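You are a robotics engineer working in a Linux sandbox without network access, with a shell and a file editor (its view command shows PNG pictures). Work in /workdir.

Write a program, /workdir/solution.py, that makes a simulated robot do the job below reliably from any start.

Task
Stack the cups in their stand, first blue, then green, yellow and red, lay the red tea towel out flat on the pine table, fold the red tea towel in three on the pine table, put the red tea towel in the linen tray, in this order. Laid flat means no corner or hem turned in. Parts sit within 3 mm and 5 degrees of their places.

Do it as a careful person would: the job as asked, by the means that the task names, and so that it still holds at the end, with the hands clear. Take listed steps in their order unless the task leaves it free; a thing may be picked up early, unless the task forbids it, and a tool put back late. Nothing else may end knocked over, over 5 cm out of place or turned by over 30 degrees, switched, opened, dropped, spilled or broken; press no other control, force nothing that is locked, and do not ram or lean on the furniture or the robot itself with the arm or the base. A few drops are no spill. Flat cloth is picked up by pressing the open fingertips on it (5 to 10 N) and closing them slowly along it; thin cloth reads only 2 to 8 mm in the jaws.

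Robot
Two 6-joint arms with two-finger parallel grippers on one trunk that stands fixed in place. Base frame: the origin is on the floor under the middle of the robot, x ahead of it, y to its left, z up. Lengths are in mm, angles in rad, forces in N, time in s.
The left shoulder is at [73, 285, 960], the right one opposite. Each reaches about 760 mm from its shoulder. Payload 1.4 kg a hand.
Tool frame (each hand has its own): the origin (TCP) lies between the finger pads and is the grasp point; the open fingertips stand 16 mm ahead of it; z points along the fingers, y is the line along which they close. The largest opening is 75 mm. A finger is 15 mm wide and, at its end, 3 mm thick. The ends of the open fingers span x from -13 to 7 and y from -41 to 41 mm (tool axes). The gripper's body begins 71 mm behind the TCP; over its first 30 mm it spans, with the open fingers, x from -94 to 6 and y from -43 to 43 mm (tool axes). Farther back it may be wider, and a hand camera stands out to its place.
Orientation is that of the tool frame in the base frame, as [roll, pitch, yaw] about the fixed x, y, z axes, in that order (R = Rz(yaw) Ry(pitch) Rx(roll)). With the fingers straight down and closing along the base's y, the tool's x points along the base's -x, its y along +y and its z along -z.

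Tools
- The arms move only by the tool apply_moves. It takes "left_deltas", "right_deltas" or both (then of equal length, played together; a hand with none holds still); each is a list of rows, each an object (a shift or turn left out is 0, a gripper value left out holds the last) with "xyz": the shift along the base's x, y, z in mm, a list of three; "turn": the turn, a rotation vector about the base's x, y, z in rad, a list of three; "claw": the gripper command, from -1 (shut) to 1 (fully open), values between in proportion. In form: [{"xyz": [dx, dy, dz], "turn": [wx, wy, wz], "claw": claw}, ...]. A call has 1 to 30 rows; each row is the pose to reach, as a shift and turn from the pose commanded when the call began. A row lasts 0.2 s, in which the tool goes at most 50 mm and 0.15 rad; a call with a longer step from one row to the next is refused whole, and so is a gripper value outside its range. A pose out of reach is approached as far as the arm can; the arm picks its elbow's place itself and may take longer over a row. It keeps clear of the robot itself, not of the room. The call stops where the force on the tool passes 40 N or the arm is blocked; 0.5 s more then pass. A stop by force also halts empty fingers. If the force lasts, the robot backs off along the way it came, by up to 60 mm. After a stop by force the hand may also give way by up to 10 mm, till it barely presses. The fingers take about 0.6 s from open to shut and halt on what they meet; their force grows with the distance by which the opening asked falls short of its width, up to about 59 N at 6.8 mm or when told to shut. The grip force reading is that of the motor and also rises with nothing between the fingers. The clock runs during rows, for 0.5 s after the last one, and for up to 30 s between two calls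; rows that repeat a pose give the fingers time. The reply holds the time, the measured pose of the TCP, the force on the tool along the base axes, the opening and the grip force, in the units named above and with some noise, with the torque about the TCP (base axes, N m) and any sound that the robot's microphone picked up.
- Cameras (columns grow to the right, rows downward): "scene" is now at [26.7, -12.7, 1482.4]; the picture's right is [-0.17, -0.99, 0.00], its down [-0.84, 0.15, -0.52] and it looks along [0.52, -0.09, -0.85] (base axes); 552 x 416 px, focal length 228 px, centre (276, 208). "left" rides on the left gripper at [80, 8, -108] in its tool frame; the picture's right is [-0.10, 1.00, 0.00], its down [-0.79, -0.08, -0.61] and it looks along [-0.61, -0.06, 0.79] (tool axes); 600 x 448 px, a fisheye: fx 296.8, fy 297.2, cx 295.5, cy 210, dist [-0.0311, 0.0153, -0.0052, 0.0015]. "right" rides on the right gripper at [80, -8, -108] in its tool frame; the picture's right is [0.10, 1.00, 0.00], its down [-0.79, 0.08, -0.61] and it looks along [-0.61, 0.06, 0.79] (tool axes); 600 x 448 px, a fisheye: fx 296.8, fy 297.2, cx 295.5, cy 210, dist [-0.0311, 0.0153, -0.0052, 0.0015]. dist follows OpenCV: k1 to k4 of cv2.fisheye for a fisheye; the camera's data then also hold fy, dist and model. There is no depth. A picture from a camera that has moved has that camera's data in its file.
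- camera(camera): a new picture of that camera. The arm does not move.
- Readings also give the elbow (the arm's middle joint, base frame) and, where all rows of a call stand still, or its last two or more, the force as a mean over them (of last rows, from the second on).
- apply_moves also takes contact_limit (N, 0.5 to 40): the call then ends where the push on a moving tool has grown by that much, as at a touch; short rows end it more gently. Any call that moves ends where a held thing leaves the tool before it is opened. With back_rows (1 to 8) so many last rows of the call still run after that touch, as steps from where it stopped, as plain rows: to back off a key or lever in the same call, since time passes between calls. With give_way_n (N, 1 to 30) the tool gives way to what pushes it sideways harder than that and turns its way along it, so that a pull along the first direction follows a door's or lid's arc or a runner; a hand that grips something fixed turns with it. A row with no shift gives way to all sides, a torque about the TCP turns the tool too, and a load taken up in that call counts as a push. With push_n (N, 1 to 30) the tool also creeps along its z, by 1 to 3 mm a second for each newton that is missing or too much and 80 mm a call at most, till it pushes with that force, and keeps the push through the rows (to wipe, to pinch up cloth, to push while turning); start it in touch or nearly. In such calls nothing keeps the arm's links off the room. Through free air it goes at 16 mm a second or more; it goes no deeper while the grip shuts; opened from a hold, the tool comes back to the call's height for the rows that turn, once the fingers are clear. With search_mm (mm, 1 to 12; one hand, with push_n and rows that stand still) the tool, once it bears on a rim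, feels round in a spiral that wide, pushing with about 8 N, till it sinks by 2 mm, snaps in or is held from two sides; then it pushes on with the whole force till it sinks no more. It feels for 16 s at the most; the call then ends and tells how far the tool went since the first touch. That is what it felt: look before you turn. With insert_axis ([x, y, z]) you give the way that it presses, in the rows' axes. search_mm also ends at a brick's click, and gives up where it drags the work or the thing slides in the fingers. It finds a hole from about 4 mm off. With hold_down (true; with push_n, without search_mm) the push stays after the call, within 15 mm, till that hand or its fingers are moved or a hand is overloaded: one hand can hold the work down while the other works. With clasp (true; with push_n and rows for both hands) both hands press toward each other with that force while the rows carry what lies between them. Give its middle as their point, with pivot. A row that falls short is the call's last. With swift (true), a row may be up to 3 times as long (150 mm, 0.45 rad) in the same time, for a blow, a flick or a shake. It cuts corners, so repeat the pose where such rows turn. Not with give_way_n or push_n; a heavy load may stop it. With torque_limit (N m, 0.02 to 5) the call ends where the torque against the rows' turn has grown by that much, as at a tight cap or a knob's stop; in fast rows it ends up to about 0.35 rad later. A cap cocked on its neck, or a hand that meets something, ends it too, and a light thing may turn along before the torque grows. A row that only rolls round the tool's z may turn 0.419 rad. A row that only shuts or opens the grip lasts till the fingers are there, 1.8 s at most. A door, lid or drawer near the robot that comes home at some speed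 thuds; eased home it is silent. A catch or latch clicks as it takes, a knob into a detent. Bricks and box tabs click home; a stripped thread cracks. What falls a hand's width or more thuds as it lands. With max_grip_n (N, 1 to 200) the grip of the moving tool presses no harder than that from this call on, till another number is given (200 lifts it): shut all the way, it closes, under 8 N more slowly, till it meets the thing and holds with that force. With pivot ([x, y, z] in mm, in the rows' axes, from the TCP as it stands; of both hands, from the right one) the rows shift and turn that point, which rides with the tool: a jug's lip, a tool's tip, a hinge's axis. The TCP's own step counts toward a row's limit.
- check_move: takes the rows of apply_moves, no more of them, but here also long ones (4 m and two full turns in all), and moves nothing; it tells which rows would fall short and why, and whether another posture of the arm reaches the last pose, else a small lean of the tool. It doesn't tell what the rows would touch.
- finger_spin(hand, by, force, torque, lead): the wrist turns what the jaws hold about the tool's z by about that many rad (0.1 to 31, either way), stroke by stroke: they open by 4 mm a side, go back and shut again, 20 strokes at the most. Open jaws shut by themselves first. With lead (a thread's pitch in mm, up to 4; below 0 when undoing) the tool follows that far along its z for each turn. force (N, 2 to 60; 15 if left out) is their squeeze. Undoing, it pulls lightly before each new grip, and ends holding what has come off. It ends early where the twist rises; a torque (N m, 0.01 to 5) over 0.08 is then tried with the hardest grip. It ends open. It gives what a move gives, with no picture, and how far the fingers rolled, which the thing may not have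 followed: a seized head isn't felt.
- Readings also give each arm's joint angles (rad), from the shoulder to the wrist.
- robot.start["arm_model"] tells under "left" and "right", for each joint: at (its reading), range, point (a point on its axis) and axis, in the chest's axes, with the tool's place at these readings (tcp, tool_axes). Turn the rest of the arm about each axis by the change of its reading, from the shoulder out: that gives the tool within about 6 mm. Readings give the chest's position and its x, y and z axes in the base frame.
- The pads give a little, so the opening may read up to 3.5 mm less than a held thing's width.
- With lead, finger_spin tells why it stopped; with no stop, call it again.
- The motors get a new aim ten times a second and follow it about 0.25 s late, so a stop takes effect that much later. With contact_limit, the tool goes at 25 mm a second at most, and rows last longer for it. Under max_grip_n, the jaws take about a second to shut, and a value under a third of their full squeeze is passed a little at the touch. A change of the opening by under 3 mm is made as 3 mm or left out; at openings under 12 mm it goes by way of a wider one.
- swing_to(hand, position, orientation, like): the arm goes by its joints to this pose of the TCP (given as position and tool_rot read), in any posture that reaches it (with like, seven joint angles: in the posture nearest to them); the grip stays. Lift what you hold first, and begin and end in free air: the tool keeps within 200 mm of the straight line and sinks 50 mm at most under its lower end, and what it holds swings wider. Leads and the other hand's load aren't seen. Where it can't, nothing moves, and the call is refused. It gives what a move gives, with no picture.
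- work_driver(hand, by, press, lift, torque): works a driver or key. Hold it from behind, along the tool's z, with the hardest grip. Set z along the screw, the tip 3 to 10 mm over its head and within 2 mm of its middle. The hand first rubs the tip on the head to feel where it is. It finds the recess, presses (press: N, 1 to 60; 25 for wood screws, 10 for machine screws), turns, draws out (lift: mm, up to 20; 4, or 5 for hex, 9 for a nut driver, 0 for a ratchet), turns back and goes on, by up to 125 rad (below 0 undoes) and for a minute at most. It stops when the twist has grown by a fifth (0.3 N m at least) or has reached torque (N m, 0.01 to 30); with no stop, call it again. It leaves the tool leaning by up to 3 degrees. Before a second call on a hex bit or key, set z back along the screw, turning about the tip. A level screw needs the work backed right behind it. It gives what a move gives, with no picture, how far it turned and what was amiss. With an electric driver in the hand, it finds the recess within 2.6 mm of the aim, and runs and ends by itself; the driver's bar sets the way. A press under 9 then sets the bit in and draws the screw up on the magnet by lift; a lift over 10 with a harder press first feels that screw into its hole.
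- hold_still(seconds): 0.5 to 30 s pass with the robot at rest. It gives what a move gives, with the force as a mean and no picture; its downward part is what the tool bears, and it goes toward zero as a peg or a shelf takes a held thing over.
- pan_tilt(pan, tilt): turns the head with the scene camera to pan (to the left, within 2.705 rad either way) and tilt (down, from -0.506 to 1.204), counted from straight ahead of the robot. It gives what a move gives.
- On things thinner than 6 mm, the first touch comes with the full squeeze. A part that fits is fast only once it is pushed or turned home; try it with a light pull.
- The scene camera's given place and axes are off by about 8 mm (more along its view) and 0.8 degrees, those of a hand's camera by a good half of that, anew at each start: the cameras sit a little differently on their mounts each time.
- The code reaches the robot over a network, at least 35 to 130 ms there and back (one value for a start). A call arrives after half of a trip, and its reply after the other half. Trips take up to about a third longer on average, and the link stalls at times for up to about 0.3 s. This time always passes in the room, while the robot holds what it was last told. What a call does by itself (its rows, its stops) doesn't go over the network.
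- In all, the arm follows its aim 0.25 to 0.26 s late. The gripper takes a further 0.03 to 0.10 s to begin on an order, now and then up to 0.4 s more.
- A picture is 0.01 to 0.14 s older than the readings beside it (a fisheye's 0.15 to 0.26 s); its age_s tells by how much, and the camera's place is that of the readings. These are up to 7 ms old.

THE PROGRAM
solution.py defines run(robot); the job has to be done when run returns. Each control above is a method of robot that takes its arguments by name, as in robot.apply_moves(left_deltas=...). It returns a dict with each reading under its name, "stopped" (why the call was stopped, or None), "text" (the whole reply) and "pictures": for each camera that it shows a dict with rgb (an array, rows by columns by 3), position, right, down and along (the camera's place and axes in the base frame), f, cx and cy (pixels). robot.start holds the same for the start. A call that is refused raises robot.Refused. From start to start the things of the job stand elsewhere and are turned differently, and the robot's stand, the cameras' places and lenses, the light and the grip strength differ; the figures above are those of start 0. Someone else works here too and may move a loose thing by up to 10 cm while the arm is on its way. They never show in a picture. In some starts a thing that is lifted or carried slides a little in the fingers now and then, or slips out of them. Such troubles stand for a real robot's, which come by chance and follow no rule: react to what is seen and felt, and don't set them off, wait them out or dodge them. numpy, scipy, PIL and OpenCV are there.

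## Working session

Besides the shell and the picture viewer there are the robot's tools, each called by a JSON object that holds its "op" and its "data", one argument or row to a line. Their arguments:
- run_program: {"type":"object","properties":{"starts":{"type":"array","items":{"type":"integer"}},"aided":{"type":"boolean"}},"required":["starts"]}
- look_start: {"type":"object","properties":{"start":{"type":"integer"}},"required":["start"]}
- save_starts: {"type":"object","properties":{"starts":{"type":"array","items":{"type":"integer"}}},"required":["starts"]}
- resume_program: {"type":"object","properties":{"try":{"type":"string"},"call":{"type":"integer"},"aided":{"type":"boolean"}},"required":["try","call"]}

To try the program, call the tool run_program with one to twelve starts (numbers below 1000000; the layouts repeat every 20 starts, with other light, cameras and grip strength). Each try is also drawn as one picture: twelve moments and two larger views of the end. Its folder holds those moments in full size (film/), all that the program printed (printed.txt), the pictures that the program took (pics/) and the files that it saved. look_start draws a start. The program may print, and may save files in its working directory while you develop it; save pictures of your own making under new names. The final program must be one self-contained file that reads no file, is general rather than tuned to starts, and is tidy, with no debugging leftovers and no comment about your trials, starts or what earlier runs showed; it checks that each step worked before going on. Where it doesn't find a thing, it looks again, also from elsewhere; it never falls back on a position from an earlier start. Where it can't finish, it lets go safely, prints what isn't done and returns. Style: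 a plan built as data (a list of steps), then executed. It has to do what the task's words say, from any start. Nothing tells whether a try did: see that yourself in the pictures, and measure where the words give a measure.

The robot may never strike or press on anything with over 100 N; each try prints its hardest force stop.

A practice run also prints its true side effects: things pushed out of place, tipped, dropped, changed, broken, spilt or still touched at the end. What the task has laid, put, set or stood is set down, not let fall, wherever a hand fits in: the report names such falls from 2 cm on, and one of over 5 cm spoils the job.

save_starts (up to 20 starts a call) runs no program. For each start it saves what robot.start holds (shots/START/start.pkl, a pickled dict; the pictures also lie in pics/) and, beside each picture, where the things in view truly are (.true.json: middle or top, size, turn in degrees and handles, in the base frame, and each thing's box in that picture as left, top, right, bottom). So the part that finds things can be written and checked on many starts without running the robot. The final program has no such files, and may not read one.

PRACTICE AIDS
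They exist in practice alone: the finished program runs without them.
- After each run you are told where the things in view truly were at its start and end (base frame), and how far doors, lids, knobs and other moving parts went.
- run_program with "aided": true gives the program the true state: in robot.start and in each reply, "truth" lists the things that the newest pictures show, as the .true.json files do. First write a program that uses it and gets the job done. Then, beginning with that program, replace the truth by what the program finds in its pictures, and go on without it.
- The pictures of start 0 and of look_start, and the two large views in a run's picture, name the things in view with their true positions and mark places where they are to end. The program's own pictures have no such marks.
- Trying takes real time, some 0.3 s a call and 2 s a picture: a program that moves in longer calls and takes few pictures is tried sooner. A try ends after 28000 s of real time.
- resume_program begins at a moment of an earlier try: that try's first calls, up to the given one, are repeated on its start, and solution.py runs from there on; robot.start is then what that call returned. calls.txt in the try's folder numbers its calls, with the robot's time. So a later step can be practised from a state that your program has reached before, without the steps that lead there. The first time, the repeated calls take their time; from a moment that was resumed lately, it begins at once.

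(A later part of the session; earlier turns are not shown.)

```bash
cd /workdir; cat src/c_calibration.py src/d_things.py
```

```text
# ---------------------------------------------------------------- table and calibration

TABLE_Z, TABLE_HALF, TABLE_SLAB = 740.0, np.array([251.0, 513.0]), 16.0
WRIST_PLAY = np.array([0, 0, 0, 0, 0.007, 0])


@dataclass
class Slab:
    """A rectangle lying level: the table, the draining board or the tray."""
    centre: np.ndarray
    yaw: float
    half: np.ndarray
    top: float

    def local(self, points):
        return ((np.asarray(points, float) - at_height(self.centre, 0)) @ rot_z(self.yaw))[..., :2]

    def world(self, points, z=None):
        points = np.asarray(points, float)
        flat = np.concatenate([points, np.zeros(points.shape[:-1] + (1,))], -1)
        return flat @ rot_z(self.yaw).T + at_height(self.centre, self.top if z is None else z)

    def outside(self, points):
        """Signed level distance of points from the rim; negative within it."""
        over = np.abs(self.local(points)) - self.half
        return length(np.maximum(over, 0)) + np.minimum(over.max(-1), 0)

    def rim(self, step, trim=10.0):
        """Local points along the four sides, and the outward direction at each."""
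        points, outward = [], []
        for axis in (0, 1):
            along = np.arange(trim - self.half[1 - axis], self.half[1 - axis] - trim, step)
            for sign in (1, -1):
                normal = np.eye(2)[axis] * sign
                points.append(normal * self.half + along[:, None] * np.eye(2)[1 - axis])
                outward.append(np.tile(normal, (len(along), 1)))
        return np.vstack(points), np.vstack(outward)

    def grid(self, step, inset=0.0):
        spans = [np.arange(inset - h, h - inset + 0.01, step) for h in self.half]
        return self.world(np.stack(np.meshgrid(*spans, indexing="ij"), -1))


def best_rectangle(view, image, centre, span, half, z, yaws, step=4.0):
    """The rectangle of the given size whose rim shows the strongest steps in the image."""
    size = np.round(np.asarray(half) / step).astype(int)
    best = (-np.inf, None)
    for yaw in yaws:
        area = Slab(centre, yaw, np.asarray(span, float), z)
        grid = area.grid(step)
        plan = view.look(image, grid)
        seen = ndimage.minimum_filter(view.look(view.clear, grid), 3)
        score = 0
        for axis in (0, 1):
            steps = np.minimum(length(np.gradient(plan, axis=axis)), 0.1) * seen
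            lines = ndimage.uniform_filter1d(steps, 2 * size[1 - axis], 1 - axis, mode="constant")
            lines = ndimage.maximum_filter1d(lines, 3, axis) + lines
            score = score + np.roll(lines, size[axis], axis) + np.roll(lines, -size[axis], axis)
        inner = np.s_[size[0]:-size[0], size[1]:-size[1]]
        index = np.unravel_index(score[inner].argmax(), score[inner].shape)
        if score[inner][index] > best[0]:
            best = (score[inner][index], Slab(grid[inner][index][:2], yaw, np.asarray(half, float), z))
    return best[1]


def wood_tint(views, table):
    """How far a camera's colours are off, judged by the pine top; none if that is washed out."""
    grid = table.grid(15.0, 40.0).reshape(-1, 3)
    chroma = np.vstack([v.look(v.raw_chroma, grid[v.sees(grid)]) for v in views])
    bright = np.vstack([v.look(v.rgb, grid[v.sees(grid)]) for v in views]).max(1)
    if np.mean(bright >= 250) > 0.5:
        return np.zeros(2, np.float32)
    chroma = chroma[bright < 250]
    middle = np.median(chroma, 0)
    for radius in (0.25, 0.15):
        middle = np.median(chroma[length(chroma - middle) < max(radius, np.percentile(length(chroma - middle), 30))], 0)
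    return (middle - WOOD_CHROMA).astype(np.float32)


def table_edges(view, table, reach):
    """Points of the table's rim in this view: table-local place, height, pixel found, normal."""
    local, outward = table.rim(10.0)
    outward = np.c_[outward, np.zeros(len(local))] @ rot_z(table.yaw).T
    points = table.world(local)
    facing = ((view.position - points) * outward).sum(1) > 0
    points[facing, 2] -= TABLE_SLAB
    pixels, normals = view.normals(points, np.stack([np.cross(UP, outward), outward], 1))
    grid = table.grid(15.0, 40.0).reshape(-1, 3)
    warmth = view.raw_chroma.sum(2)
    wood = np.median(view.look(warmth, grid[view.sees(grid)])) if view.sees(grid).any() else 0.0
    offsets = np.arange(-reach, reach + 0.1, 0.25 if reach < 6 else 1.0)
    probes = pixels[:, None] + offsets[:, None] * normals[:, None]
    width = (1.0 if reach < 6 else 2.5) * normals[:, None]
    warmth = blur(np.minimum(warmth, wood + 0.1), 0.7)
    drop = sample(warmth, probes - width) - sample(warmth, probes + width)
    drop *= (sample(view.clear, probes - 3 * width) > 0.99) * (sample(view.clear, probes + 3 * width) > 0.99)
    offset, strength = strongest_step(drop, offsets)
    keep = (strength > 0.05) & view.sees(points)
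    return local[keep], points[keep, 2], (pixels + offset[:, None] * normals)[keep], normals[keep]


def shared_points(views, table):
    """Rays to the same spots in pairs of views, matched in plan views of the table."""
    grid = Slab(table.centre, 0.0, table.half + 50, TABLE_Z + 10).grid(1.5)
    sift = cv2.SIFT_create(contrastThreshold=0.016, edgeThreshold=5)
    spots = []
    for view in views:
        plan = view.look(view.light, grid)
        plan = np.clip((plan - blur(plan, 12)) * 200 + 128, 0, 255).astype(np.uint8)
        usable = ndimage.minimum_filter(view.look(view.clear, grid), 9) > 0.99
        usable &= length(grid - view.position) < 2.3 * (view.position[2] - TABLE_Z)
        keys = [cv2.KeyPoint(*place, size, 0.0, 0.0, octave) for place, size, octave in
                sorted({(k.pt, k.size, k.octave) for k in sift.detect(plan, usable.astype(np.uint8))})]
        if len(keys) > 10:
            keys, looks = sift.compute(plan, keys)
            spots.append((view, sample(grid.astype(np.float32), np.array([k.pt for k in keys])), looks))
    pairs = []
    for (a, here, looks_a), (b, there, looks_b) in combinations(spots, 2):
        unlike = np.where(cdist(here, there) < 90, cdist(looks_a, looks_b), 1e4)
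        best, two = unlike.argmin(1), np.partition(unlike, 1, 1)
        good = (two[:, 0] < np.minimum(0.75 * two[:, 1], 280)) & (unlike.argmin(0)[best] == np.arange(len(here)))
        if good.sum() >= 4:
            pairs.append((a, unit(here[good] - a.position) @ a.axes, b, unit(there[best[good]] - b.position) @ b.axes))
    return pairs


def ray_gaps(a, rays_a, b, rays_b):
    """By how much pairs of rays miss each other over the table, in pixels."""
    slope_a, slope_b = (rays / rays[:, 2:] for rays in (rays_a @ a.axes.T, rays_b @ b.axes.T))
    gap = (a.position + slope_a * (TABLE_Z - a.position[2])) - (b.position + slope_b * (TABLE_Z - b.position[2]))
    drift = slope_a - slope_b
    height = np.clip(-(gap * drift).sum(1) / (drift * drift).sum(1), -25, 90)
    pixel = np.hypot(*[length(slope) ** 1.5 * (v.position[2] - TABLE_Z) / v.focal[0] for v, slope in ((a, slope_a), (b, slope_b))])
    return (gap + height[:, None] * drift)[:, :2] / pixel[:, None]


class Calibration:
    """Joint offsets and displacement of both arms, errors of the camera mounts, and colour casts."""
    SCENE_SPREAD = np.r_[4.0, 4.0, 8.0, deg([0.45, 0.45, 0.45])]
    ARM_SPREAD = np.r_[3.0, 3.0, 6.0, deg([0.3, 0.3, 0.3]), deg([0.4, 0.6, 1.0, 3.0, 2.5, 3.0]), 3.0, 3.0, 5.0]
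    POSTURE = np.array([0.0, 0.1, 1.75, 1.0, 0.0, 0.0])

    def __init__(self):
        self.mount = {name: np.zeros(6) for name in ("scene",) + HANDS}
        self.joints = {hand: np.zeros(6) for hand in HANDS}
        self.shift = {hand: np.zeros(3) for hand in HANDS}
        self.tint = {name: np.zeros(2, np.float32) for name in self.mount}

    def pose(self, hand, q):
        """World pose of the tool at joint readings; the hand's weight takes up the wrist's play."""
        position, axes = forward(hand, q + self.joints[hand] - WRIST_PLAY * np.tanh(q / 0.08))
        return position + self.shift[hand], axes

    def readings(self, hand, pose):
        q = inverse(hand, pose[0] - self.shift[hand], pose[1]) - self.joints[hand]
        return q + WRIST_PLAY * np.tanh(q / 0.08)

    def place(self, view):
        """Sets the world pose of a view's camera."""
        position, axes = view.given
        position, axes = position + axes @ self.mount[view.name][:3], axes @ rot(self.mount[view.name][3:])
        if view.name in HANDS:
            view.tool = self.pose(view.name, view.q)
            turn = view.tool[1] @ view.read_tool[1].T
            position, axes = view.tool[0] + turn @ (position - view.read_tool[0]), turn @ axes
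        view.position, view.axes = position, axes

    def finish(self, view):
        self.place(view)
        view.chroma, view.scores = view.raw_chroma - self.tint[view.name], {}
        if view.name in HANDS:
            view.mask_gripper(*view.tool)
        return view

    def solve(self, views, table):
        """Adjusts everything, the table's place too, till all views agree on the table's rim.

        Returns the share of rim points that agree within a pixel, for each camera."""
        tips = {}
        for hand in HANDS:
            own = [v for v in views if v.name == hand]
            tips[hand] = own[0], finger_tip_pixels(own)
        spread = np.r_[self.SCENE_SPREAD, self.ARM_SPREAD, self.ARM_SPREAD, 40, 40, 0.1]
        first = np.r_[table.centre, table.yaw]
        pairs = shared_points(views, table)

        def apply(scaled):
            values = scaled * spread
            self.mount["scene"] = values[:6]
            for hand, part in zip(HANDS, values[6:36].reshape(2, 15)):
                self.mount[hand], self.joints[hand] = part[:6], part[6:12]
                self.shift[hand] = (part[12:] + forward(hand, self.POSTURE)[0]
                                    - forward(hand, self.POSTURE + part[6:12])[0])
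            table.centre, table.yaw = first[:2] + values[36:38], first[2] + values[38]
            for view in views:
                self.place(view)

        def misses(edges):
            return [((v.project(table.world(local, 0.0) + z[:, None] * UP) - pixels) * normals).sum(1)
                    for v, (local, z, pixels, normals) in zip(views, edges)]

        def residuals(scaled, edges, scale):
            apply(scaled)
            parts = [scaled]
            for miss in misses(edges):
                parts.append(0.5 * np.sign(miss) * np.sqrt(np.log1p((miss / scale) ** 2)))
            for pair in pairs:
                gaps = ray_gaps(*pair) / (0.5 * scale)
                square = (gaps * gaps).sum(1, keepdims=True) + 1e-9
                parts.append((gaps * np.sqrt(np.log1p(square) / square)).ravel())
            for view, pixels in tips.values():
                if pixels is not None:
                    position, axes = view.tool
                    ends = position + (FINGER_TIP * [[1, 1, 1], [1, -1, 1]]) @ axes.T
                    parts.append((view.project(ends) - pixels).ravel() / 0.5)
            return np.concatenate(parts)

        scaled = np.zeros(len(spread))
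        for scale in (20.0, 8.0, 3.0):
            scaled = least_squares(residuals, scaled, args=([], scale), max_nfev=6).x
        apply(scaled)
        for reach in (14, 8, 4, 3):
            edges = [table_edges(v, table, reach if v.fisheye else min(reach, 8)) for v in views]
            scaled = least_squares(residuals, scaled, args=(edges, max(reach / 5, 0.8)), max_nfev=6).x
            apply(scaled)
        agree = {}
        for name in self.mount:
            own = [v for v in views if v.name == name]
            self.tint[name] = wood_tint(own, table)
            miss = np.concatenate([m for v, m in zip(views, misses(edges)) if v.name == name])
            agree[name] = np.sum(np.abs(miss) < 1.0) / max(len(miss), 60)
        for view in views:
            self.finish(view)
        return agree


# ---------------------------------------------------------------- cups, stand, board and tray

CUP_CHROMA = {"blue": (-0.29, -0.5), "green": (-0.63, 0.63), "yellow": (0.3, 1.6), "red": (1.1, 0.25)}
NEUTRAL_CHROMA = np.array([0.12, 0.25])
CUP_RADIUS, CUP_HEIGHT, CUP_PITCH, HANDLE_TUBE = 27.0, 46.0, 39.0, 2.7
HANDLE_LINE = np.array([[r, 0, z] for r, z in ((29, 38.5), (33, 38.5), (37, 38.2), (41, 36.5), (43.5, 33), (44.3, 29),
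                                               (44.3, 25), (43.5, 21.5), (41, 18.3), (37, 16.8), (33, 16.5), (29, 16.5))])
STAND_RADIUS, STAND_FLOOR, STAND_HEIGHT, WIRE_RADIUS = 40.0, 6.0, 151.0, 2.0
WIRE_PROFILE = ((6.0, 32.0), (135.0, 32.0), (151.0, 36.5))
BOARD_HALF, BOARD_TOP = np.array([95.0, 90.0]), TABLE_Z + 8
TRAY_HALF, TRAY_FLOOR, TRAY_TOP = np.array([175.0, 100.0]), TABLE_Z + 6, TABLE_Z + 35


def rings(profile, count=48):
    """Points on a surface of revolution given as (radius, height) pairs."""
    angles = np.linspace(0, 2 * np.pi, count, endpoint=False)
    return np.vstack([np.c_[r * np.cos(angles), r * np.sin(angles), np.full(count, z)] for r, z in profile])


CUP_BODY = rings(((21.5, 0), (22.8, 1.3), (26, 7), (26.6, 8.5), (26.6, 45), (25.7, 46)))
CUP_MOUTH = rings(((24.3, 45.2),))
HANDLE_TURNS = deg(np.arange(0, 360, 2))
STAND_DISC = rings(((39.5, 0), (40, 1), (40, 4), (38, 6)))


def wire_points(heights):
    """Points of the stand's four wires at the given heights, in the stand's axes."""
    radii = np.interp(heights, *np.transpose(WIRE_PROFILE))
    return np.array([heading(np.pi / 4 + k * np.pi / 2) * radii[:, None] + UP * heights[:, None] for k in range(4)])


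@dataclass
class Body:
    """A cup or the stand: the middle of its foot and its axes. A cup's x points to its handle,
    the stand's x to a gap between two wires. match is the share of its outline that was seen."""
    position: np.ndarray
    axes: np.ndarray = field(default_factory=lambda: np.eye(3))
    match: float = 0.0

    def world(self, points):
        return self.position + np.asarray(points, float) @ self.axes.T

    def local(self, points):
        return (points - self.position) @ self.axes

    @property
    def yaw(self):
        return bearing(self.axes[:, 0])

    @property
    def tilt(self):
        return float(np.arccos(np.clip(self.axes[2, 2], -1, 1)))


def colour_score(view, colour):
    """Per pixel, from 0 to 1: how much it looks like the glaze of that cup."""
    if colour not in view.scores:
        target = np.array(CUP_CHROMA[colour]) - NEUTRAL_CHROMA
        along, across = np.moveaxis((view.chroma - NEUTRAL_CHROMA) @ np.array([target, [target[1], -target[0]]]).T, 2, 0)
        view.scores[colour] = ramp((along - np.abs(across)) / (target @ target), 0.1, 0.7)
    return view.scores[colour]


def warmth(view):
    """Per pixel, 0 on grey things and 1 on the pine top or anything more colourful."""
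    if "warmth" not in view.scores:
        grid = Slab(np.array([500.0, 0.0]), 0.0, np.array([200.0, 450.0]), TABLE_Z).grid(12.0)
        strength = length(view.chroma - [0.03, 0.06]).astype(np.float32)
        seen = view.look(strength, grid[view.sees(grid)])
        wood = np.clip(np.median(seen), 0.2, 0.45) if len(seen) > 50 else 0.37
        view.scores["warmth"] = ramp(strength / wood, 0.3, 0.95)
    return view.scores["warmth"]


def plan_of(views, image_of, grid, heights):
    """Plan view of the table: at each cell the least score over the heights, averaged over the views."""
    total, weight = 0, 1e-3
    for view in views:
        layers = [np.dstack([grid[..., :2], np.full(grid.shape[:2], z)]) for z in heights]
        seen = np.all([view.sees(layer) for layer in layers], 0) * unit(view.position - grid)[..., 2] ** 2
        total = total + seen * np.min([view.look(image_of(view), layer) for layer in layers], 0)
        weight = weight + seen
    return total / weight, weight > 0.05


def find_spot(plan, grid, inner, gap, outer):
    """The cell where a disc of high scores stands out most from the ring round it, and by how much."""
    step = length(grid[1, 0] - grid[0, 0])
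    span = np.arange(-int(outer / step), int(outer / step) + 1) * step
    radius = np.hypot(*np.meshgrid(span, span))
    disc, ring = radius <= inner, (radius >= gap) & (radius <= outer)
    contrast = cv2.filter2D(plan.astype(np.float32), -1, (disc / disc.sum() - ring / ring.sum()).astype(np.float32))
    index = np.unravel_index(contrast.argmax(), contrast.shape)
    return grid[index], float(contrast[index])


def outline(view, points, count):
    """Evenly spaced world points on the outline of a convex body, their pixels and outward normals."""
    pixels = view.project(points)
    order = cv2.convexHull(pixels.astype(np.float32), returnPoints=False).ravel()
    order = np.r_[order, order[0]]
    sides = np.diff(pixels[order], axis=0)
    way = np.r_[0, np.cumsum(length(sides))]
    spots = (np.arange(count) + 0.5) * way[-1] / count
    found = np.array([np.interp(spots, way, points[order, k]) for k in range(3)]).T
    tangents = unit(sides[np.searchsorted(way, spots) - 1])
    return found, view.project(found), np.c_[tangents[:, 1], -tangents[:, 0]]


def probe(pixels, normals, reach):
    offsets = np.arange(-reach, reach + 0.1, 0.25)
    return offsets, pixels[:, None] + offsets[:, None] * normals[:, None]


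def outline_marks(view, image, clear, points, reach, least=0.25, count=72):
    """Where the image drops across a convex body's outline: world points, pixels found, normals."""
    found, pixels, normals = outline(view, points, count)
    offsets, probes = probe(pixels, normals, reach)
    width = (1.2 + reach / 8) * normals[:, None]
    drop = sample(image, probes - width) - sample(image, probes + width)
    drop *= (sample(clear, probes - width) > 0.99) * (sample(clear, probes + width) > 0.99)
    offset, strength = strongest_step(drop, offsets)
    keep = (strength > least) & (sample(clear, pixels) > 0.99)
    return found[keep], (pixels + offset[:, None] * normals)[keep], normals[keep], (sample(clear, pixels) > 0.99).sum()


def fit_body(prior, spread, views, marks_of, reaches=(7.0, 4.0, 2.0, 1.5), pivot=None):
    """Moves a body till its model agrees with the marks found in the views.

    spread holds the prior's uncertainty along and about the body's own axes; reaches are in mm."""
    pivot = np.zeros(3) if pivot is None else pivot

    def moved(scaled):
        change = scaled * spread
        turn = rot(change[3:])
        return Body(prior.world(change[:3] + pivot - turn @ pivot), prior.axes @ turn)

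    def misses(scaled, marks):
        body = moved(scaled)
        return np.concatenate([((v.project(body.world(points)) - pixels) * normals).sum(1)
                               for v, (points, pixels, normals) in zip(views, marks)])

    def residuals(scaled, marks, scale):
        miss = misses(scaled, marks)
        return np.r_[scaled, 0.7 * np.sign(miss) * np.sqrt(np.log1p((miss / scale) ** 2))]

    scaled = np.zeros(6)
    for reach in reaches:
        body, marks, possible = moved(scaled), [], 0
        for view in views:
            size = view.focal[0] / length(body.position - view.position)
            points, pixels, normals, count = marks_of(view, body, max(2.0, reach * size))
            marks.append((body.local(points), pixels, normals))
            possible += count
        scaled = least_squares(residuals, scaled, args=(marks, max(0.7, reach / 3)), max_nfev=8).x
    body = moved(scaled)
    body.match = float((np.abs(misses(scaled, marks)) < max(1.5, 1.2 * size)).sum() / max(possible, 30))
    return body


def likeness(view, colour):
    """Per pixel, rising towards the colour of that cup; its steps show on any background."""
    if (colour, "like") not in view.scores:
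        view.scores[colour, "like"] = -length(view.chroma - CUP_CHROMA[colour]).astype(np.float32)
    return view.scores[colour, "like"]


def cup_marks(colour):
    """Marks on a cup's outline and on the edge of its shaded inside."""
    def marks(view, cup, reach):
        outer = outline_marks(view, likeness(view, colour), view.clear, cup.world(CUP_BODY), reach, 0.1, 48)
        if unit(view.position - cup.world(CUP_HEIGHT * UP)) @ cup.axes[:, 2] < 0.15:
            return outer
        inner = outline_marks(view, -view.light, view.clear, cup.world(CUP_MOUTH), min(reach, 5.0), 0.1)
        return [np.vstack(pair) for pair in zip(outer[:3], inner[:3])] + [outer[3] + inner[3]]
    return marks


def shift_to_mouth(cup, colour, view, doubt):
    """The cup moved level to where its mouth fits the picture best."""
    span = np.arange(-doubt, doubt + 0.1, 1.0)
    shifts = np.dstack(np.meshgrid(span, span, 0.0)).reshape(-1, 1, 3)

    def on_ring(image, radius):
        return view.look(image, cup.world(rings(((radius, CUP_HEIGHT),), 32)) + shifts)

    glaze, like = colour_score(view, colour), likeness(view, colour)
    step = np.clip(on_ring(view.light, 25.5) - on_ring(view.light, 21.5), -0.1, 0.3)
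    step += 0.5 * np.clip(on_ring(like, 25.0) - on_ring(like, 30.0), -0.1, 0.3) + 0.2 * on_ring(glaze, 21.5)
    best = (step * on_ring(view.clear, 25.0)).mean(1).argmax()
    return Body(cup.position + shifts[best, 0], cup.axes)


def handle_scores(cup, colour, view):
    """For each turn of the cup, how well its handle would lie on a thin strip in the picture."""
    size = view.focal[0] / length(cup.position - view.position)
    line = np.array([HANDLE_LINE[1:-1] @ rot_z(turn).T for turn in HANDLE_TURNS])
    points = cup.world(line).reshape(-1, 3)
    tangents = (np.gradient(line, axis=1) @ cup.axes.T).reshape(-1, 3)
    pixels, normals = view.normals(points, np.stack([unit(tangents), unit(tangents)], 1))
    aside = (HANDLE_TUBE * size * 1.3 + 1.5) * normals
    like = blur(likeness(view, colour), 0.4 + 0.6 * size)
    middle, left, right = (sample(like, pixels + side * aside, -9) for side in (0, 1, -1))
    ridge = np.clip(middle - (left + right) / 2 - 0.25 * np.abs(left - right), -0.05, 0.3)
    shown = sample(view.clear * ~view.cover(cup.world(CUP_BODY), int(1 + size)), pixels)
    before = view.look(view.clear * view.cover(cup.world(CUP_BODY)) * ~view.cover(cup.world(CUP_MOUTH), 2), points)
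    before *= (points - cup.position) @ cup.axes[:, :2] @ cup.local(view.position)[:2] > 0
    return ((shown + 0.5 * before) * (ridge - 0.03)).reshape(line.shape[:2]).mean(1) * min(size, 2.0)


def turn_to_handle(cup, scores):
    best = ndimage.gaussian_filter1d(scores, 1.5, mode="wrap").argmax()
    return Body(cup.position, cup.axes @ rot_z(HANDLE_TURNS[best]), cup.match)


def fit_cup(cup, colour, view, doubt=10.0, rise=3.0, tilt=0.06):
    """A cup's pose in one view, searched round the given one; its turn is kept."""
    cup = shift_to_mouth(cup, colour, view, doubt)
    spread = np.r_[4.0, 4.0, rise, tilt, tilt, 1e-4]
    return fit_body(cup, spread, [view], cup_marks(colour), (3.0, 2.0, 1.5), CUP_HEIGHT * UP)


def find_cup(colour, views, table):
    """A cup anywhere on the table, or None."""
    grid = table.grid(4.0, -30.0)
    plan, _ = plan_of(views, lambda view: colour_score(view, colour), grid, TABLE_Z + np.array([36, 48]))
    spot, contrast = find_spot(plan, grid, 24, 38, 52)
    if contrast < 0.15:
        return None
    rough = Body(at_height(spot, TABLE_Z + 3))
    views = [v for v in views if v.fisheye and v.sees(rough.world(CUP_BODY)).mean() > 0.8]
    fits = [(v, fit_cup(rough, colour, v, 14.0)) for v in views]
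    fits = [(v, cup) for v, cup in fits if cup.match > 0.4]
    if not fits:
        return rough
    weights = [length(v.position - rough.position) ** -4 for v, _ in fits]
    mouth = np.average([cup.world(CUP_HEIGHT * UP) for _, cup in fits], 0, weights)
    axis = unit(np.average([cup.axes[:, 2] for _, cup in fits], 0, weights))
    cup = Body(mouth - CUP_HEIGHT * axis, rot(np.cross(UP, axis)), max(cup.match for _, cup in fits))
    return turn_to_handle(cup, sum(handle_scores(fit, colour, v) for v, fit in fits))


def thin_things(view):
    """Per pixel, from 0 to 1: how much it stands out from the broad background, as a wire does."""
    if "thin" not in view.scores:
        off = np.log(view.rgb + np.float32(8)) - np.log(cv2.medianBlur(view.rgb, 25) + np.float32(8))
        off = blur(off, 0.7)
        contrast = np.abs(off.mean(2)) + 1.5 * np.abs(off[..., 0] - off[..., 2])
        view.scores["thin"] = ramp(cv2.morphologyEx(contrast, cv2.MORPH_CLOSE, np.ones((1, 3))), 0.05, 0.3)
    return view.scores["thin"]


def wire_scores(view, stands, clear):
    """For each candidate pose of the stand, how well its wires lie on thin things in the picture."""
    wires = wire_points(np.arange(18.0, STAND_HEIGHT, 5.0)).reshape(-1, 3)
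    points = np.array([stand.world(wires) for stand in stands])
    aside = unit(np.cross(stands[0].position - view.position, UP))
    pixel = length(stands[0].position - view.position) / view.focal[0]
    thin = thin_things(view)
    on = np.mean([view.look(thin, points + share * WIRE_RADIUS * aside) for share in (-0.6, 0, 0.6)], 0)
    off = np.minimum(*[view.look(thin, points + side * (WIRE_RADIUS + 2 * pixel) * aside) for side in (1, -1)])
    return ((on - off) * view.look(clear, points)).mean(1)


def clear_of(view, hidden):
    """1 where a picture shows neither the hand nor any of the convex point sets."""
    clear = view.clear.copy()
    for points in hidden:
        clear[view.cover(points, 3)] = 0
    return clear


def fit_wires(stand, views, hidden, shifts, turns):
    """The stand moved by the best of the shifts (in its own axes) and turns."""
    changes = list(product(shifts, turns))
    stands = [Body(stand.world(shift), stand.axes @ rot_z(turn)) for shift, turn in changes]
    scores = sum(wire_scores(view, stands, clear_of(view, hidden)) for view in views) / len(views)
    weights = np.exp((scores - scores.max()) / 0.006)
    best = stands[scores.argmax()]
    weights *= [abs(wrap(other.yaw - best.yaw)) < 0.15 for other in stands]
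    turn = np.average([wrap(other.yaw - best.yaw) for other in stands], 0, weights)
    return Body(np.average([other.position for other in stands], 0, weights), best.axes @ rot_z(turn), scores.max())


def fit_disc(stand, views, hidden, doubt):
    """The stand's place by the rim of its grey disc."""
    def marks(view, body, reach):
        return outline_marks(view, 1 - warmth(view), clear_of(view, hidden), body.world(STAND_DISC), reach)

    level = Body(at_height(stand.position, TABLE_Z), rot_z(stand.yaw))
    return fit_body(level, np.r_[doubt, doubt, 2.0, 1e-4, 1e-4, 1e-4], views, marks, (2.5 * doubt, doubt, 3.0, 2.0))


def find_stand(views, table, hidden=()):
    """The stand, by its grey disc, anywhere on the table; None if it is not seen."""
    grid = table.grid(3.0, 8.0)
    plan, seen = plan_of(views, lambda view: 1 - warmth(view), grid, [TABLE_Z + STAND_FLOOR])
    spot, contrast = find_spot(plan * seen, grid, 38, 45, 60)
    stand = Body(at_height(spot, TABLE_Z))
    views = [v for v in views if v.fisheye and v.sees(stand.world(STAND_DISC)).mean() > 0.7]
    if contrast < 0.15 or not views:
        return None
    views = sorted(views, key=lambda view: length(view.position - stand.position))[:5]
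    fits = [fit_disc(stand, [view], hidden, 6.0) for view in views]
    turns = deg(np.arange(0, 90, 1.5))
    scores = sum(wire_scores(view, [Body(fit.position, rot_z(turn)) for turn in turns], clear_of(view, hidden))
                 for view, fit in zip(views, fits))
    turn = turns[ndimage.gaussian_filter1d(scores, 1.5, mode="wrap").argmax()]
    return Body(np.median([fit.position for fit in fits], 0), rot_z(turn), np.median([fit.match for fit in fits]))


def find_slab(view, image, table, half, top):
    """The board or the tray: the rectangle of its size that the image fills best."""
    grid = table.grid(4.0, -40.0)
    plan = view.look(image, np.dstack([grid[..., :2], np.full(grid.shape[:2], top)])) * (table.outside(grid) < -6)
    span = np.arange(-55, 56) * 4.0
    cells = np.dstack(np.meshgrid(span, span, 0.0, indexing="ij"))
    best = (-np.inf, None)
    for yaw in deg(np.arange(-90, 90, 2)):
        outside = Slab(np.zeros(2), yaw, half, top).outside(cells)
        inner, ring = (outside < 0) & (outside > -25), (outside > 0) & (outside < 20)
        contrast = cv2.filter2D(plan.astype(np.float32), -1, (inner / inner.sum() - ring / ring.sum()).astype(np.float32))
        index = np.unravel_index(contrast.argmax(), contrast.shape)
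        if contrast[index] > best[0]:
            best = (contrast[index], Slab(grid[index][:2], table.yaw + yaw, half, top))
    return best[1] if best[0] > 0.25 else None


def find_board(view, table):
    return find_slab(view, 1 - warmth(view), table, BOARD_HALF, BOARD_TOP)


def find_tray(view, table):
    """The tray is darker than the pine round it, and brown."""
    grid = table.grid(8.0, 10.0)
    dark = ramp(np.percentile(view.look(view.light, grid), 60) - view.light, 0.2, 0.55)
    brown = 1 - ramp(length(view.chroma - [0.48, 0.49]), 0.25, 0.4)
    return find_slab(view, dark * brown, table, TRAY_HALF, (TRAY_FLOOR + TRAY_TOP) / 2)
```

```bash
cd /workdir; cat src/e_room.py src/f_motion.py src/g_worker.py
```

```text
# ---------------------------------------------------------------- free space

CELL, HEAP_TOP = 4.0, 84.0
MOUNT_FRONT, MOUNT_TOP, ROOM_LEFT = 140.0, 925.0, 660.0
CUP_HULL = np.vstack([rings(((12, 0), (22, 0), (27, 7), (27, 46), (14, 46)), 36), HANDLE_LINE + [2.5, 0, 2.5]])


@lru_cache(maxsize=None)
def hand_points(opening):
    """Points all over the hand, in tool axes."""
    points = np.vstack([lattice(part, 10.0) for part in gripper_parts(opening)])
    return points[np.unique(np.round(points / 5), axis=0, return_index=True)[1]]


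def carried(pose, points):
    return pose[0] + points @ pose[1].T


def redness(view):
    return view.chroma[..., 0] - view.chroma[..., 1]


def cloth_mask(view):
    """1 where the picture shows red things, the towel's pale stripes included."""
    if "cloth" not in view.scores:
        red = cv2.morphologyEx((redness(view) > 0.2).astype(np.uint8), cv2.MORPH_OPEN, np.ones((2, 2), np.uint8))
        size = 15 if view.fisheye else 7
        red = cv2.morphologyEx(red, cv2.MORPH_CLOSE, cv2.getStructuringElement(cv2.MORPH_ELLIPSE, (size, size)))
        view.scores["cloth"] = red.astype(np.float32)
    return view.scores["cloth"]


class Room:
    """Where the things on the table are, and the space that they leave for the hands."""

    def __init__(self, table):
        self.table, self.board, self.tray, self.stand = table, None, None, None
        self.cups = {}
        self.grid = Slab(np.array([450.0, 0.0]), 0.0, np.array([500.0, 850.0]), TABLE_Z).grid(CELL)
        self.heap = np.zeros(self.grid.shape[:2])

    def cells(self, points):
        index = np.round((points[..., :2] - self.grid[0, 0, :2]) / CELL).astype(int)
        return tuple(np.moveaxis(np.clip(index, 0, np.array(self.heap.shape) - 1), -1, 0))

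    def floor(self, points):
        """Height of the table or the board under points."""
        on_board = self.board is not None and self.board.outside(points) < 0
        return np.where(on_board, BOARD_TOP, TABLE_Z)

    def heights(self, without=(), margin=8.0):
        """Map of how high things stand, each widened by the margin."""
        heights = np.where(self.table.outside(self.grid) < 0, self.floor(self.grid), 0.0)
        heights[self.table.local(self.grid)[..., 0] > TABLE_HALF[0] + 10] = 2000
        heights[self.grid[..., 1] > ROOM_LEFT] = 2000
        heights[(self.grid[..., 0] < MOUNT_FRONT) & (np.abs(self.grid[..., 1]) < 400)] = MOUNT_TOP
        if self.tray and "tray" not in without:
            outside = self.tray.outside(self.grid)
            heights[outside < 6] = np.where(outside > -14, TRAY_TOP, TRAY_FLOOR)[outside < 6]
        if "towel" not in without:
            heights = np.maximum(heights, np.where(self.heap > 0, TABLE_Z + self.heap, 0))
        solids = [cup.world(CUP_HULL) for colour, cup in self.cups.items() if colour not in without]
        if self.stand and "stand" not in without:
            solids.append(self.stand.world(rings([(r, STAND_HEIGHT + 20 * (r < 30)) for r in range(4, 37, 4)], 72)))
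        for points in solids:
            np.maximum.at(heights, self.cells(points), points[:, 2])
        reach = int(round(margin / CELL))
        return cv2.dilate(heights, cv2.getStructuringElement(cv2.MORPH_ELLIPSE, (2 * reach + 1,) * 2))

    def clearance(self, heights, points):
        """How far the points stay above everything."""
        return float((points[..., 2] - heights[self.cells(points)]).min())

    def find_heap(self, views):
        """Carves the towel's heap out of the views, as a map of heights."""
        layers = np.arange(4.0, HEAP_TOP, 8.0)
        points = self.grid[None] + layers[:, None, None, None] * UP
        red = seen = 0
        for view in views:
            clear = view.clear.copy()
            for cup in self.cups.values():
                clear[view.cover(cup.world(CUP_HULL), 4)] = 0
            pixels = view.project(points)
            shown = sample(clear, pixels) > 0.99
            red, seen = red + shown * sample(cloth_mask(view), pixels), seen + shown
        solid = (red > 0.8 * seen) & (seen >= min(2, len(views))) & (self.table.outside(self.grid) < 30)
        heap = (solid * (layers[:, None, None] + 4)).max(0)
        self.heap = heap * largest(ndimage.binary_opening(heap > 0, iterations=2))


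def largest(mask):
    """The largest connected part of a mask, its holes filled."""
    labels, count = ndimage.label(mask)
    if not count:
        return mask > 0
    return ndimage.binary_fill_holes(labels == 1 + np.bincount(labels.ravel())[1:].argmax())


# ---------------------------------------------------------------- motion

ROW_SHIFT, ROW_TURN, CALL_ROWS = 48.0, 0.145, 30


def reading(reply, hand):
    return (np.array(reply[hand + "_position"], float),
            Rotation.from_euler("xyz", reply[hand + "_tool_rot"]).as_matrix())


class Arm:
    """One arm's state. Joint angles are as read; poses are in the world."""

    def __init__(self, hand, reply, calibration):
        self.hand, self.calibration = hand, calibration
        self.aim = reading(reply, hand)
        self.lag = {1: JOINT_FRICTION.copy(), -1: -JOINT_FRICTION}
        self.claw = 1.0
        self.yaw = inverse(hand, *self.aim)[0]
        self.read(reply)
        self.goal = self.q

    def drag(self, motor, play):
        """The arm follows the shoulder's upright joint only once the play in it is used up."""
        self.yaw = np.clip(self.yaw, motor - play, motor + play)

    def read(self, reply):
        self.reading = reading(reply, self.hand)
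        self.q = inverse(self.hand, *self.reading)
        self.drag(self.q[0], SHOULDER_PLAY)
        self.q[0] = self.yaw
        self.opening = float(reply[self.hand + "_opening"])
        self.force = np.array(reply[self.hand + "_contact_force"], float)

    def pose_at(self, q):
        return self.calibration.pose(self.hand, q)

    @property
    def pose(self):
        return self.pose_at(self.q)

    def solve(self, pose):
        return self.calibration.readings(self.hand, pose)

    def reaches(self, pose, margin=0.03):
        return joint_margin(self.solve(pose)) > margin

    def line(self, poses, step):
        """Joint angles along straight lines through the poses, from where the arm was last sent."""
        track, last = [], self.pose_at(self.goal)
        for pose in poses:
            count = max(length(pose[0] - last[0]) / step, length(turn_of(pose[1] @ last[1].T)) * 250 / step)
            track += [self.solve(between(last, pose, t)) for t in np.linspace(0, 1, int(count) + 2)[1:]]
            last = pose
        return track

    def aims(self, track):
        """Joint aims that make the joints follow the track in spite of their friction."""
        aims, at, way = [], self.q.copy(), np.zeros(6)
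        lead = inverse(self.hand, *self.aim) - self.q
        for q in track:
            moves = np.abs(q - at) > 0.0006
            way = np.where(moves, np.sign(q - at), way)
            at = np.where(moves, q, at)
            lead = np.where(way > 0, self.lag[1], np.where(way < 0, self.lag[-1], lead))
            aims.append(np.clip(at + lead, JOINT_LOW - [0, 0, 0.1, 0, 0, 0] + 0.004, JOINT_HIGH - 0.004))
        return aims, way

    def learn(self, way):
        """Updates each joint's lag from where it came to rest."""
        lag = inverse(self.hand, *self.aim) - self.q
        for sign in (1, -1):
            change = np.where(way == sign, np.clip(lag - self.lag[sign], -0.015, 0.015), 0)
            self.lag[sign] = np.clip(self.lag[sign] + change, -0.06, 0.06)
            self.lag[-sign] = self.lag[-sign] + 0.5 * change
        middle = (self.lag[1] + self.lag[-1]) / 2
        half = np.clip((self.lag[1] - self.lag[-1]) / 2, 0.4 * JOINT_FRICTION, 2.2 * JOINT_FRICTION)
        self.lag = {1: middle + half, -1: middle - half}


class Rig:
    """The robot: moves in world poses and takes calibrated pictures."""

    def __init__(self, robot):
        self.robot = robot
        self.calibration = Calibration()
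        self.arms = {hand: Arm(hand, robot.start, self.calibration) for hand in HANDS}
        self.stopped = None

    def read(self, reply):
        for arm in self.arms.values():
            arm.read(reply)
        self.stopped = reply["stopped"]

    def look(self, name):
        picture = self.robot.camera(camera=name)["pictures"][name]
        return self.calibration.finish(View(name, picture, self.arms.get(name)))

    def send(self, aims, claws=None, **options):
        """Plays lists of joint aims, one list for each hand that moves. False if it was cut short."""
        count = max(map(len, aims.values()))
        poses = {h: [self.arms[h].aim] + [forward(h, a[min(i, len(a) - 1)]) for i in range(count)]
                 for h, a in aims.items()}
        rows = []
        for i in range(count):
            parts = max(max(length(p[i + 1][0] - p[i][0]) / ROW_SHIFT,
                            length(turn_of(p[i + 1][1] @ p[i][1].T)) / ROW_TURN) for p in poses.values())
            for share in np.linspace(0, 1, int(parts) + 2)[1:]:
                rows.append({h: (between(p[i], p[i + 1], share),
                                 claws[h][min(i, len(claws[h]) - 1)] if claws and h in claws else None)
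                             for h, p in poses.items()})
        for first in range(0, len(rows), CALL_ROWS):
            if not self.call(rows[first:first + CALL_ROWS], options):
                return False
        return True

    def call(self, rows, options):
        deltas = {}
        for hand in rows[0]:
            for row in rows:
                self.arms[hand].drag(inverse(hand, *row[hand][0])[0], JOINT_FRICTION[0])
            position, axes = self.arms[hand].aim
            deltas[hand + "_deltas"] = [
                {"xyz": (pose[0] - position).tolist(), "turn": turn_of(pose[1] @ axes.T).tolist(),
                 **({} if claw is None else {"claw": float(claw)})} for pose, claw in (row[hand] for row in rows)]
        self.read(self.robot.apply_moves(**deltas, **options))
        short = False
        for hand, (pose, claw) in rows[-1].items():
            arm = self.arms[hand]
            arm.aim, arm.claw = pose, arm.claw if claw is None else claw
            short = short or np.abs(inverse(hand, *pose) - arm.q).max() > 0.2
        if self.stopped or short:
            for hand in rows[0]:
                self.resume(self.arms[hand])
        return not (self.stopped or short)

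    def resume(self, arm):
        """After a stop the robot's own aim is unknown: a swing to where the arm is sets it anew."""
        position, axes = arm.reading
        arm.aim, arm.goal = (position, axes), arm.q
        stopped = self.stopped
        try:
            self.read(self.robot.swing_to(hand=arm.hand, position=position.tolist(),
                                          orientation=Rotation.from_matrix(axes).as_euler("xyz").tolist()))
        except self.robot.Refused:
            pass
        self.stopped = stopped

    def follow(self, tracks, claws=None, free=True):
        """Moves along joint tracks; free tells that nothing but friction holds the hands back."""
        planned = {hand: self.arms[hand].aims(track + track[-1:]) for hand, track in tracks.items()}
        for hand, track in tracks.items():
            self.arms[hand].goal = track[-1]
        done = self.send({hand: aims for hand, (aims, _) in planned.items()}, claws)
        if done and free:
            for hand, (_, way) in planned.items():
                self.arms[hand].learn(way)
        return done

    def move(self, hand, *poses, step=28.0, claw=None, free=True):
        """Straight lines through the poses, step mm a row."""
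        return self.follow({hand: self.arms[hand].line(poses, step)}, None if claw is None else {hand: [claw]}, free)

    def settle(self, hand, tolerance=1.2, tries=3):
        """Corrects what friction left between the arm and its goal."""
        arm = self.arms[hand]
        for _ in range(tries):
            (position, axes), (goal, goal_axes) = arm.pose, arm.pose_at(arm.goal)
            if length(position - goal) < tolerance and length(turn_of(axes @ goal_axes.T)) < 0.008 * tolerance:
                return
            self.follow({hand: [arm.goal]})


# ---------------------------------------------------------------- looking round and getting about

SURVEY = (((300, -330, 1000), 0, 15), ((340, -290, 875), 0, 25), ((330, -300, 1120), 0, 40), ((470, -300, 990), 0, 48),
          ((390, -260, 975), 55, 20), ((370, -380, 975), -50, 15), ((300, -170, 975), 20, 0))
PARK = ((250, -450, 980), -35, 12)
LIMB = 42.0 * np.array([[0, 0, -1], [0.8, 0, -0.6], [-0.8, 0, -0.6], [0, 0.8, -0.6], [0, -0.8, -0.6]])


def sided(hand, position, yaw, lean):
    """A pose given for the right hand, in degrees, or its mirror image for the left."""
    side = 1 if hand == "right" else -1
    return np.array(position, float) * [1, side, 1], tool(side * deg(yaw), deg(lean))


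def shifted(pose, shift):
    return pose[0] + shift, pose[1]


def within_limits(q):
    return np.clip(q, JOINT_LOW + 0.04, JOINT_HIGH - 0.04)


def joint_line(hand, start, end):
    way = length(forward(hand, end)[0] - forward(hand, start)[0])
    return list(np.linspace(start, end, int(max(np.abs(end - start).max() / 0.11, way / 36)) + 2)[1:])


class Worker:
    """Keeps track of the room and takes the hands through it."""

    def __init__(self, robot):
        self.rig = Rig(robot)
        self.arms = self.rig.arms
        self.room = None

    def tour(self, hands, poses):
        """Pictures of the hands' cameras from poses that lie above everything on the table."""
        views = []
        for pose in poses:
            goals = {hand: self.arms[hand].solve(sided(hand, *pose)) for hand in hands}
            self.rig.follow({hand: joint_line(hand, self.arms[hand].goal, within_limits(q)) for hand, q in goals.items()})
            views += [self.rig.look(hand) for hand in hands]
        return views

    def calibrate(self):
        views = self.tour(HANDS, SURVEY + (PARK,))
        self.rig.read(self.rig.robot.pan_tilt(pan=0.0, tilt=1.02))
        scene = self.rig.look("scene")
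        table = best_rectangle(scene, scene.features(), np.array([510.0, 0.0]), (420, 720), TABLE_HALF, TABLE_Z,
                               deg(np.arange(-8, 8.1, 1)))
        self.rig.calibration.solve(views + [scene], table)
        self.room = Room(table)
        self.take_stock(views + [scene])

    def take_stock(self, views):
        """Finds all things in the views, of which the last is the scene camera's."""
        room, table = self.room, self.room.table
        room.board, room.tray = find_board(views[-1], table), find_tray(views[-1], table)
        for colour in CUP_CHROMA:
            cup = find_cup(colour, views, table)
            if cup:
                room.cups[colour] = cup
        room.find_heap(views)
        room.stand = find_stand(views, table, [cup.world(CUP_BODY) for cup in room.cups.values()])

    def body_points(self, hand, q, points):
        """World points of the hand, of what it holds (points, in tool axes) and of the forearm."""
        elbow, wrist, centre = chain(hand, q)[0][2:5] + self.rig.calibration.shift[hand]
        arm = np.vstack([np.linspace(centre, wrist, 4), np.linspace(wrist, elbow, 10)])
        return np.vstack([carried(self.arms[hand].pose_at(q), points), (arm[:, None] + LIMB).reshape(-1, 3)])

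    def fits(self, hand, pose, heights, points, gap=4.0, margin=0.07):
        """Whether the hand reaches a pose and has room there."""
        q = self.arms[hand].solve(pose)
        return joint_margin(q) > margin and self.room.clearance(heights, self.body_points(hand, q, points)) > gap

    def route(self, hand, pose, without=(), load=None):
        """Joint track that rises, crosses as low as is clear, and comes down on the pose."""
        arm = self.arms[hand]
        heights, points = self.room.heights(without, 16.0), hand_points(75.0)
        points = points if load is None else np.vstack([points, load])
        ends = arm.pose_at(arm.goal), pose
        for level in np.arange(min(end[0][2] for end in ends), 1150, 12.0):
            lifts = [[within_limits(arm.solve((at_height(position, z), axes)))
                      for z in np.linspace(position[2], max(position[2], level), int(max(level - position[2], 0) / 24) + 2)]
                     for position, axes in ends]
            across = [lifts[0][-1]] + joint_line(hand, lifts[0][-1], lifts[1][-1])
            fine = np.linspace(across[0], across[-1], 3 * len(across))
            if all(self.room.clearance(heights, self.body_points(hand, q, points)) > 12 for q in fine):
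                return lifts[0][1:] + across + lifts[1][::-1]
        raise Failure("no free way for the %s hand" % hand)

    def travel(self, hand, pose, without=(), load=None, claw=None):
        return self.rig.follow({hand: self.route(hand, pose, without, load)}, None if claw is None else {hand: [claw]})

    def grip(self, hand, claw):
        """Works the fingers with the arm at rest; returns the opening."""
        self.rig.call([{hand: (self.arms[hand].aim, claw)}] * 3, {})
        return self.arms[hand].opening
```

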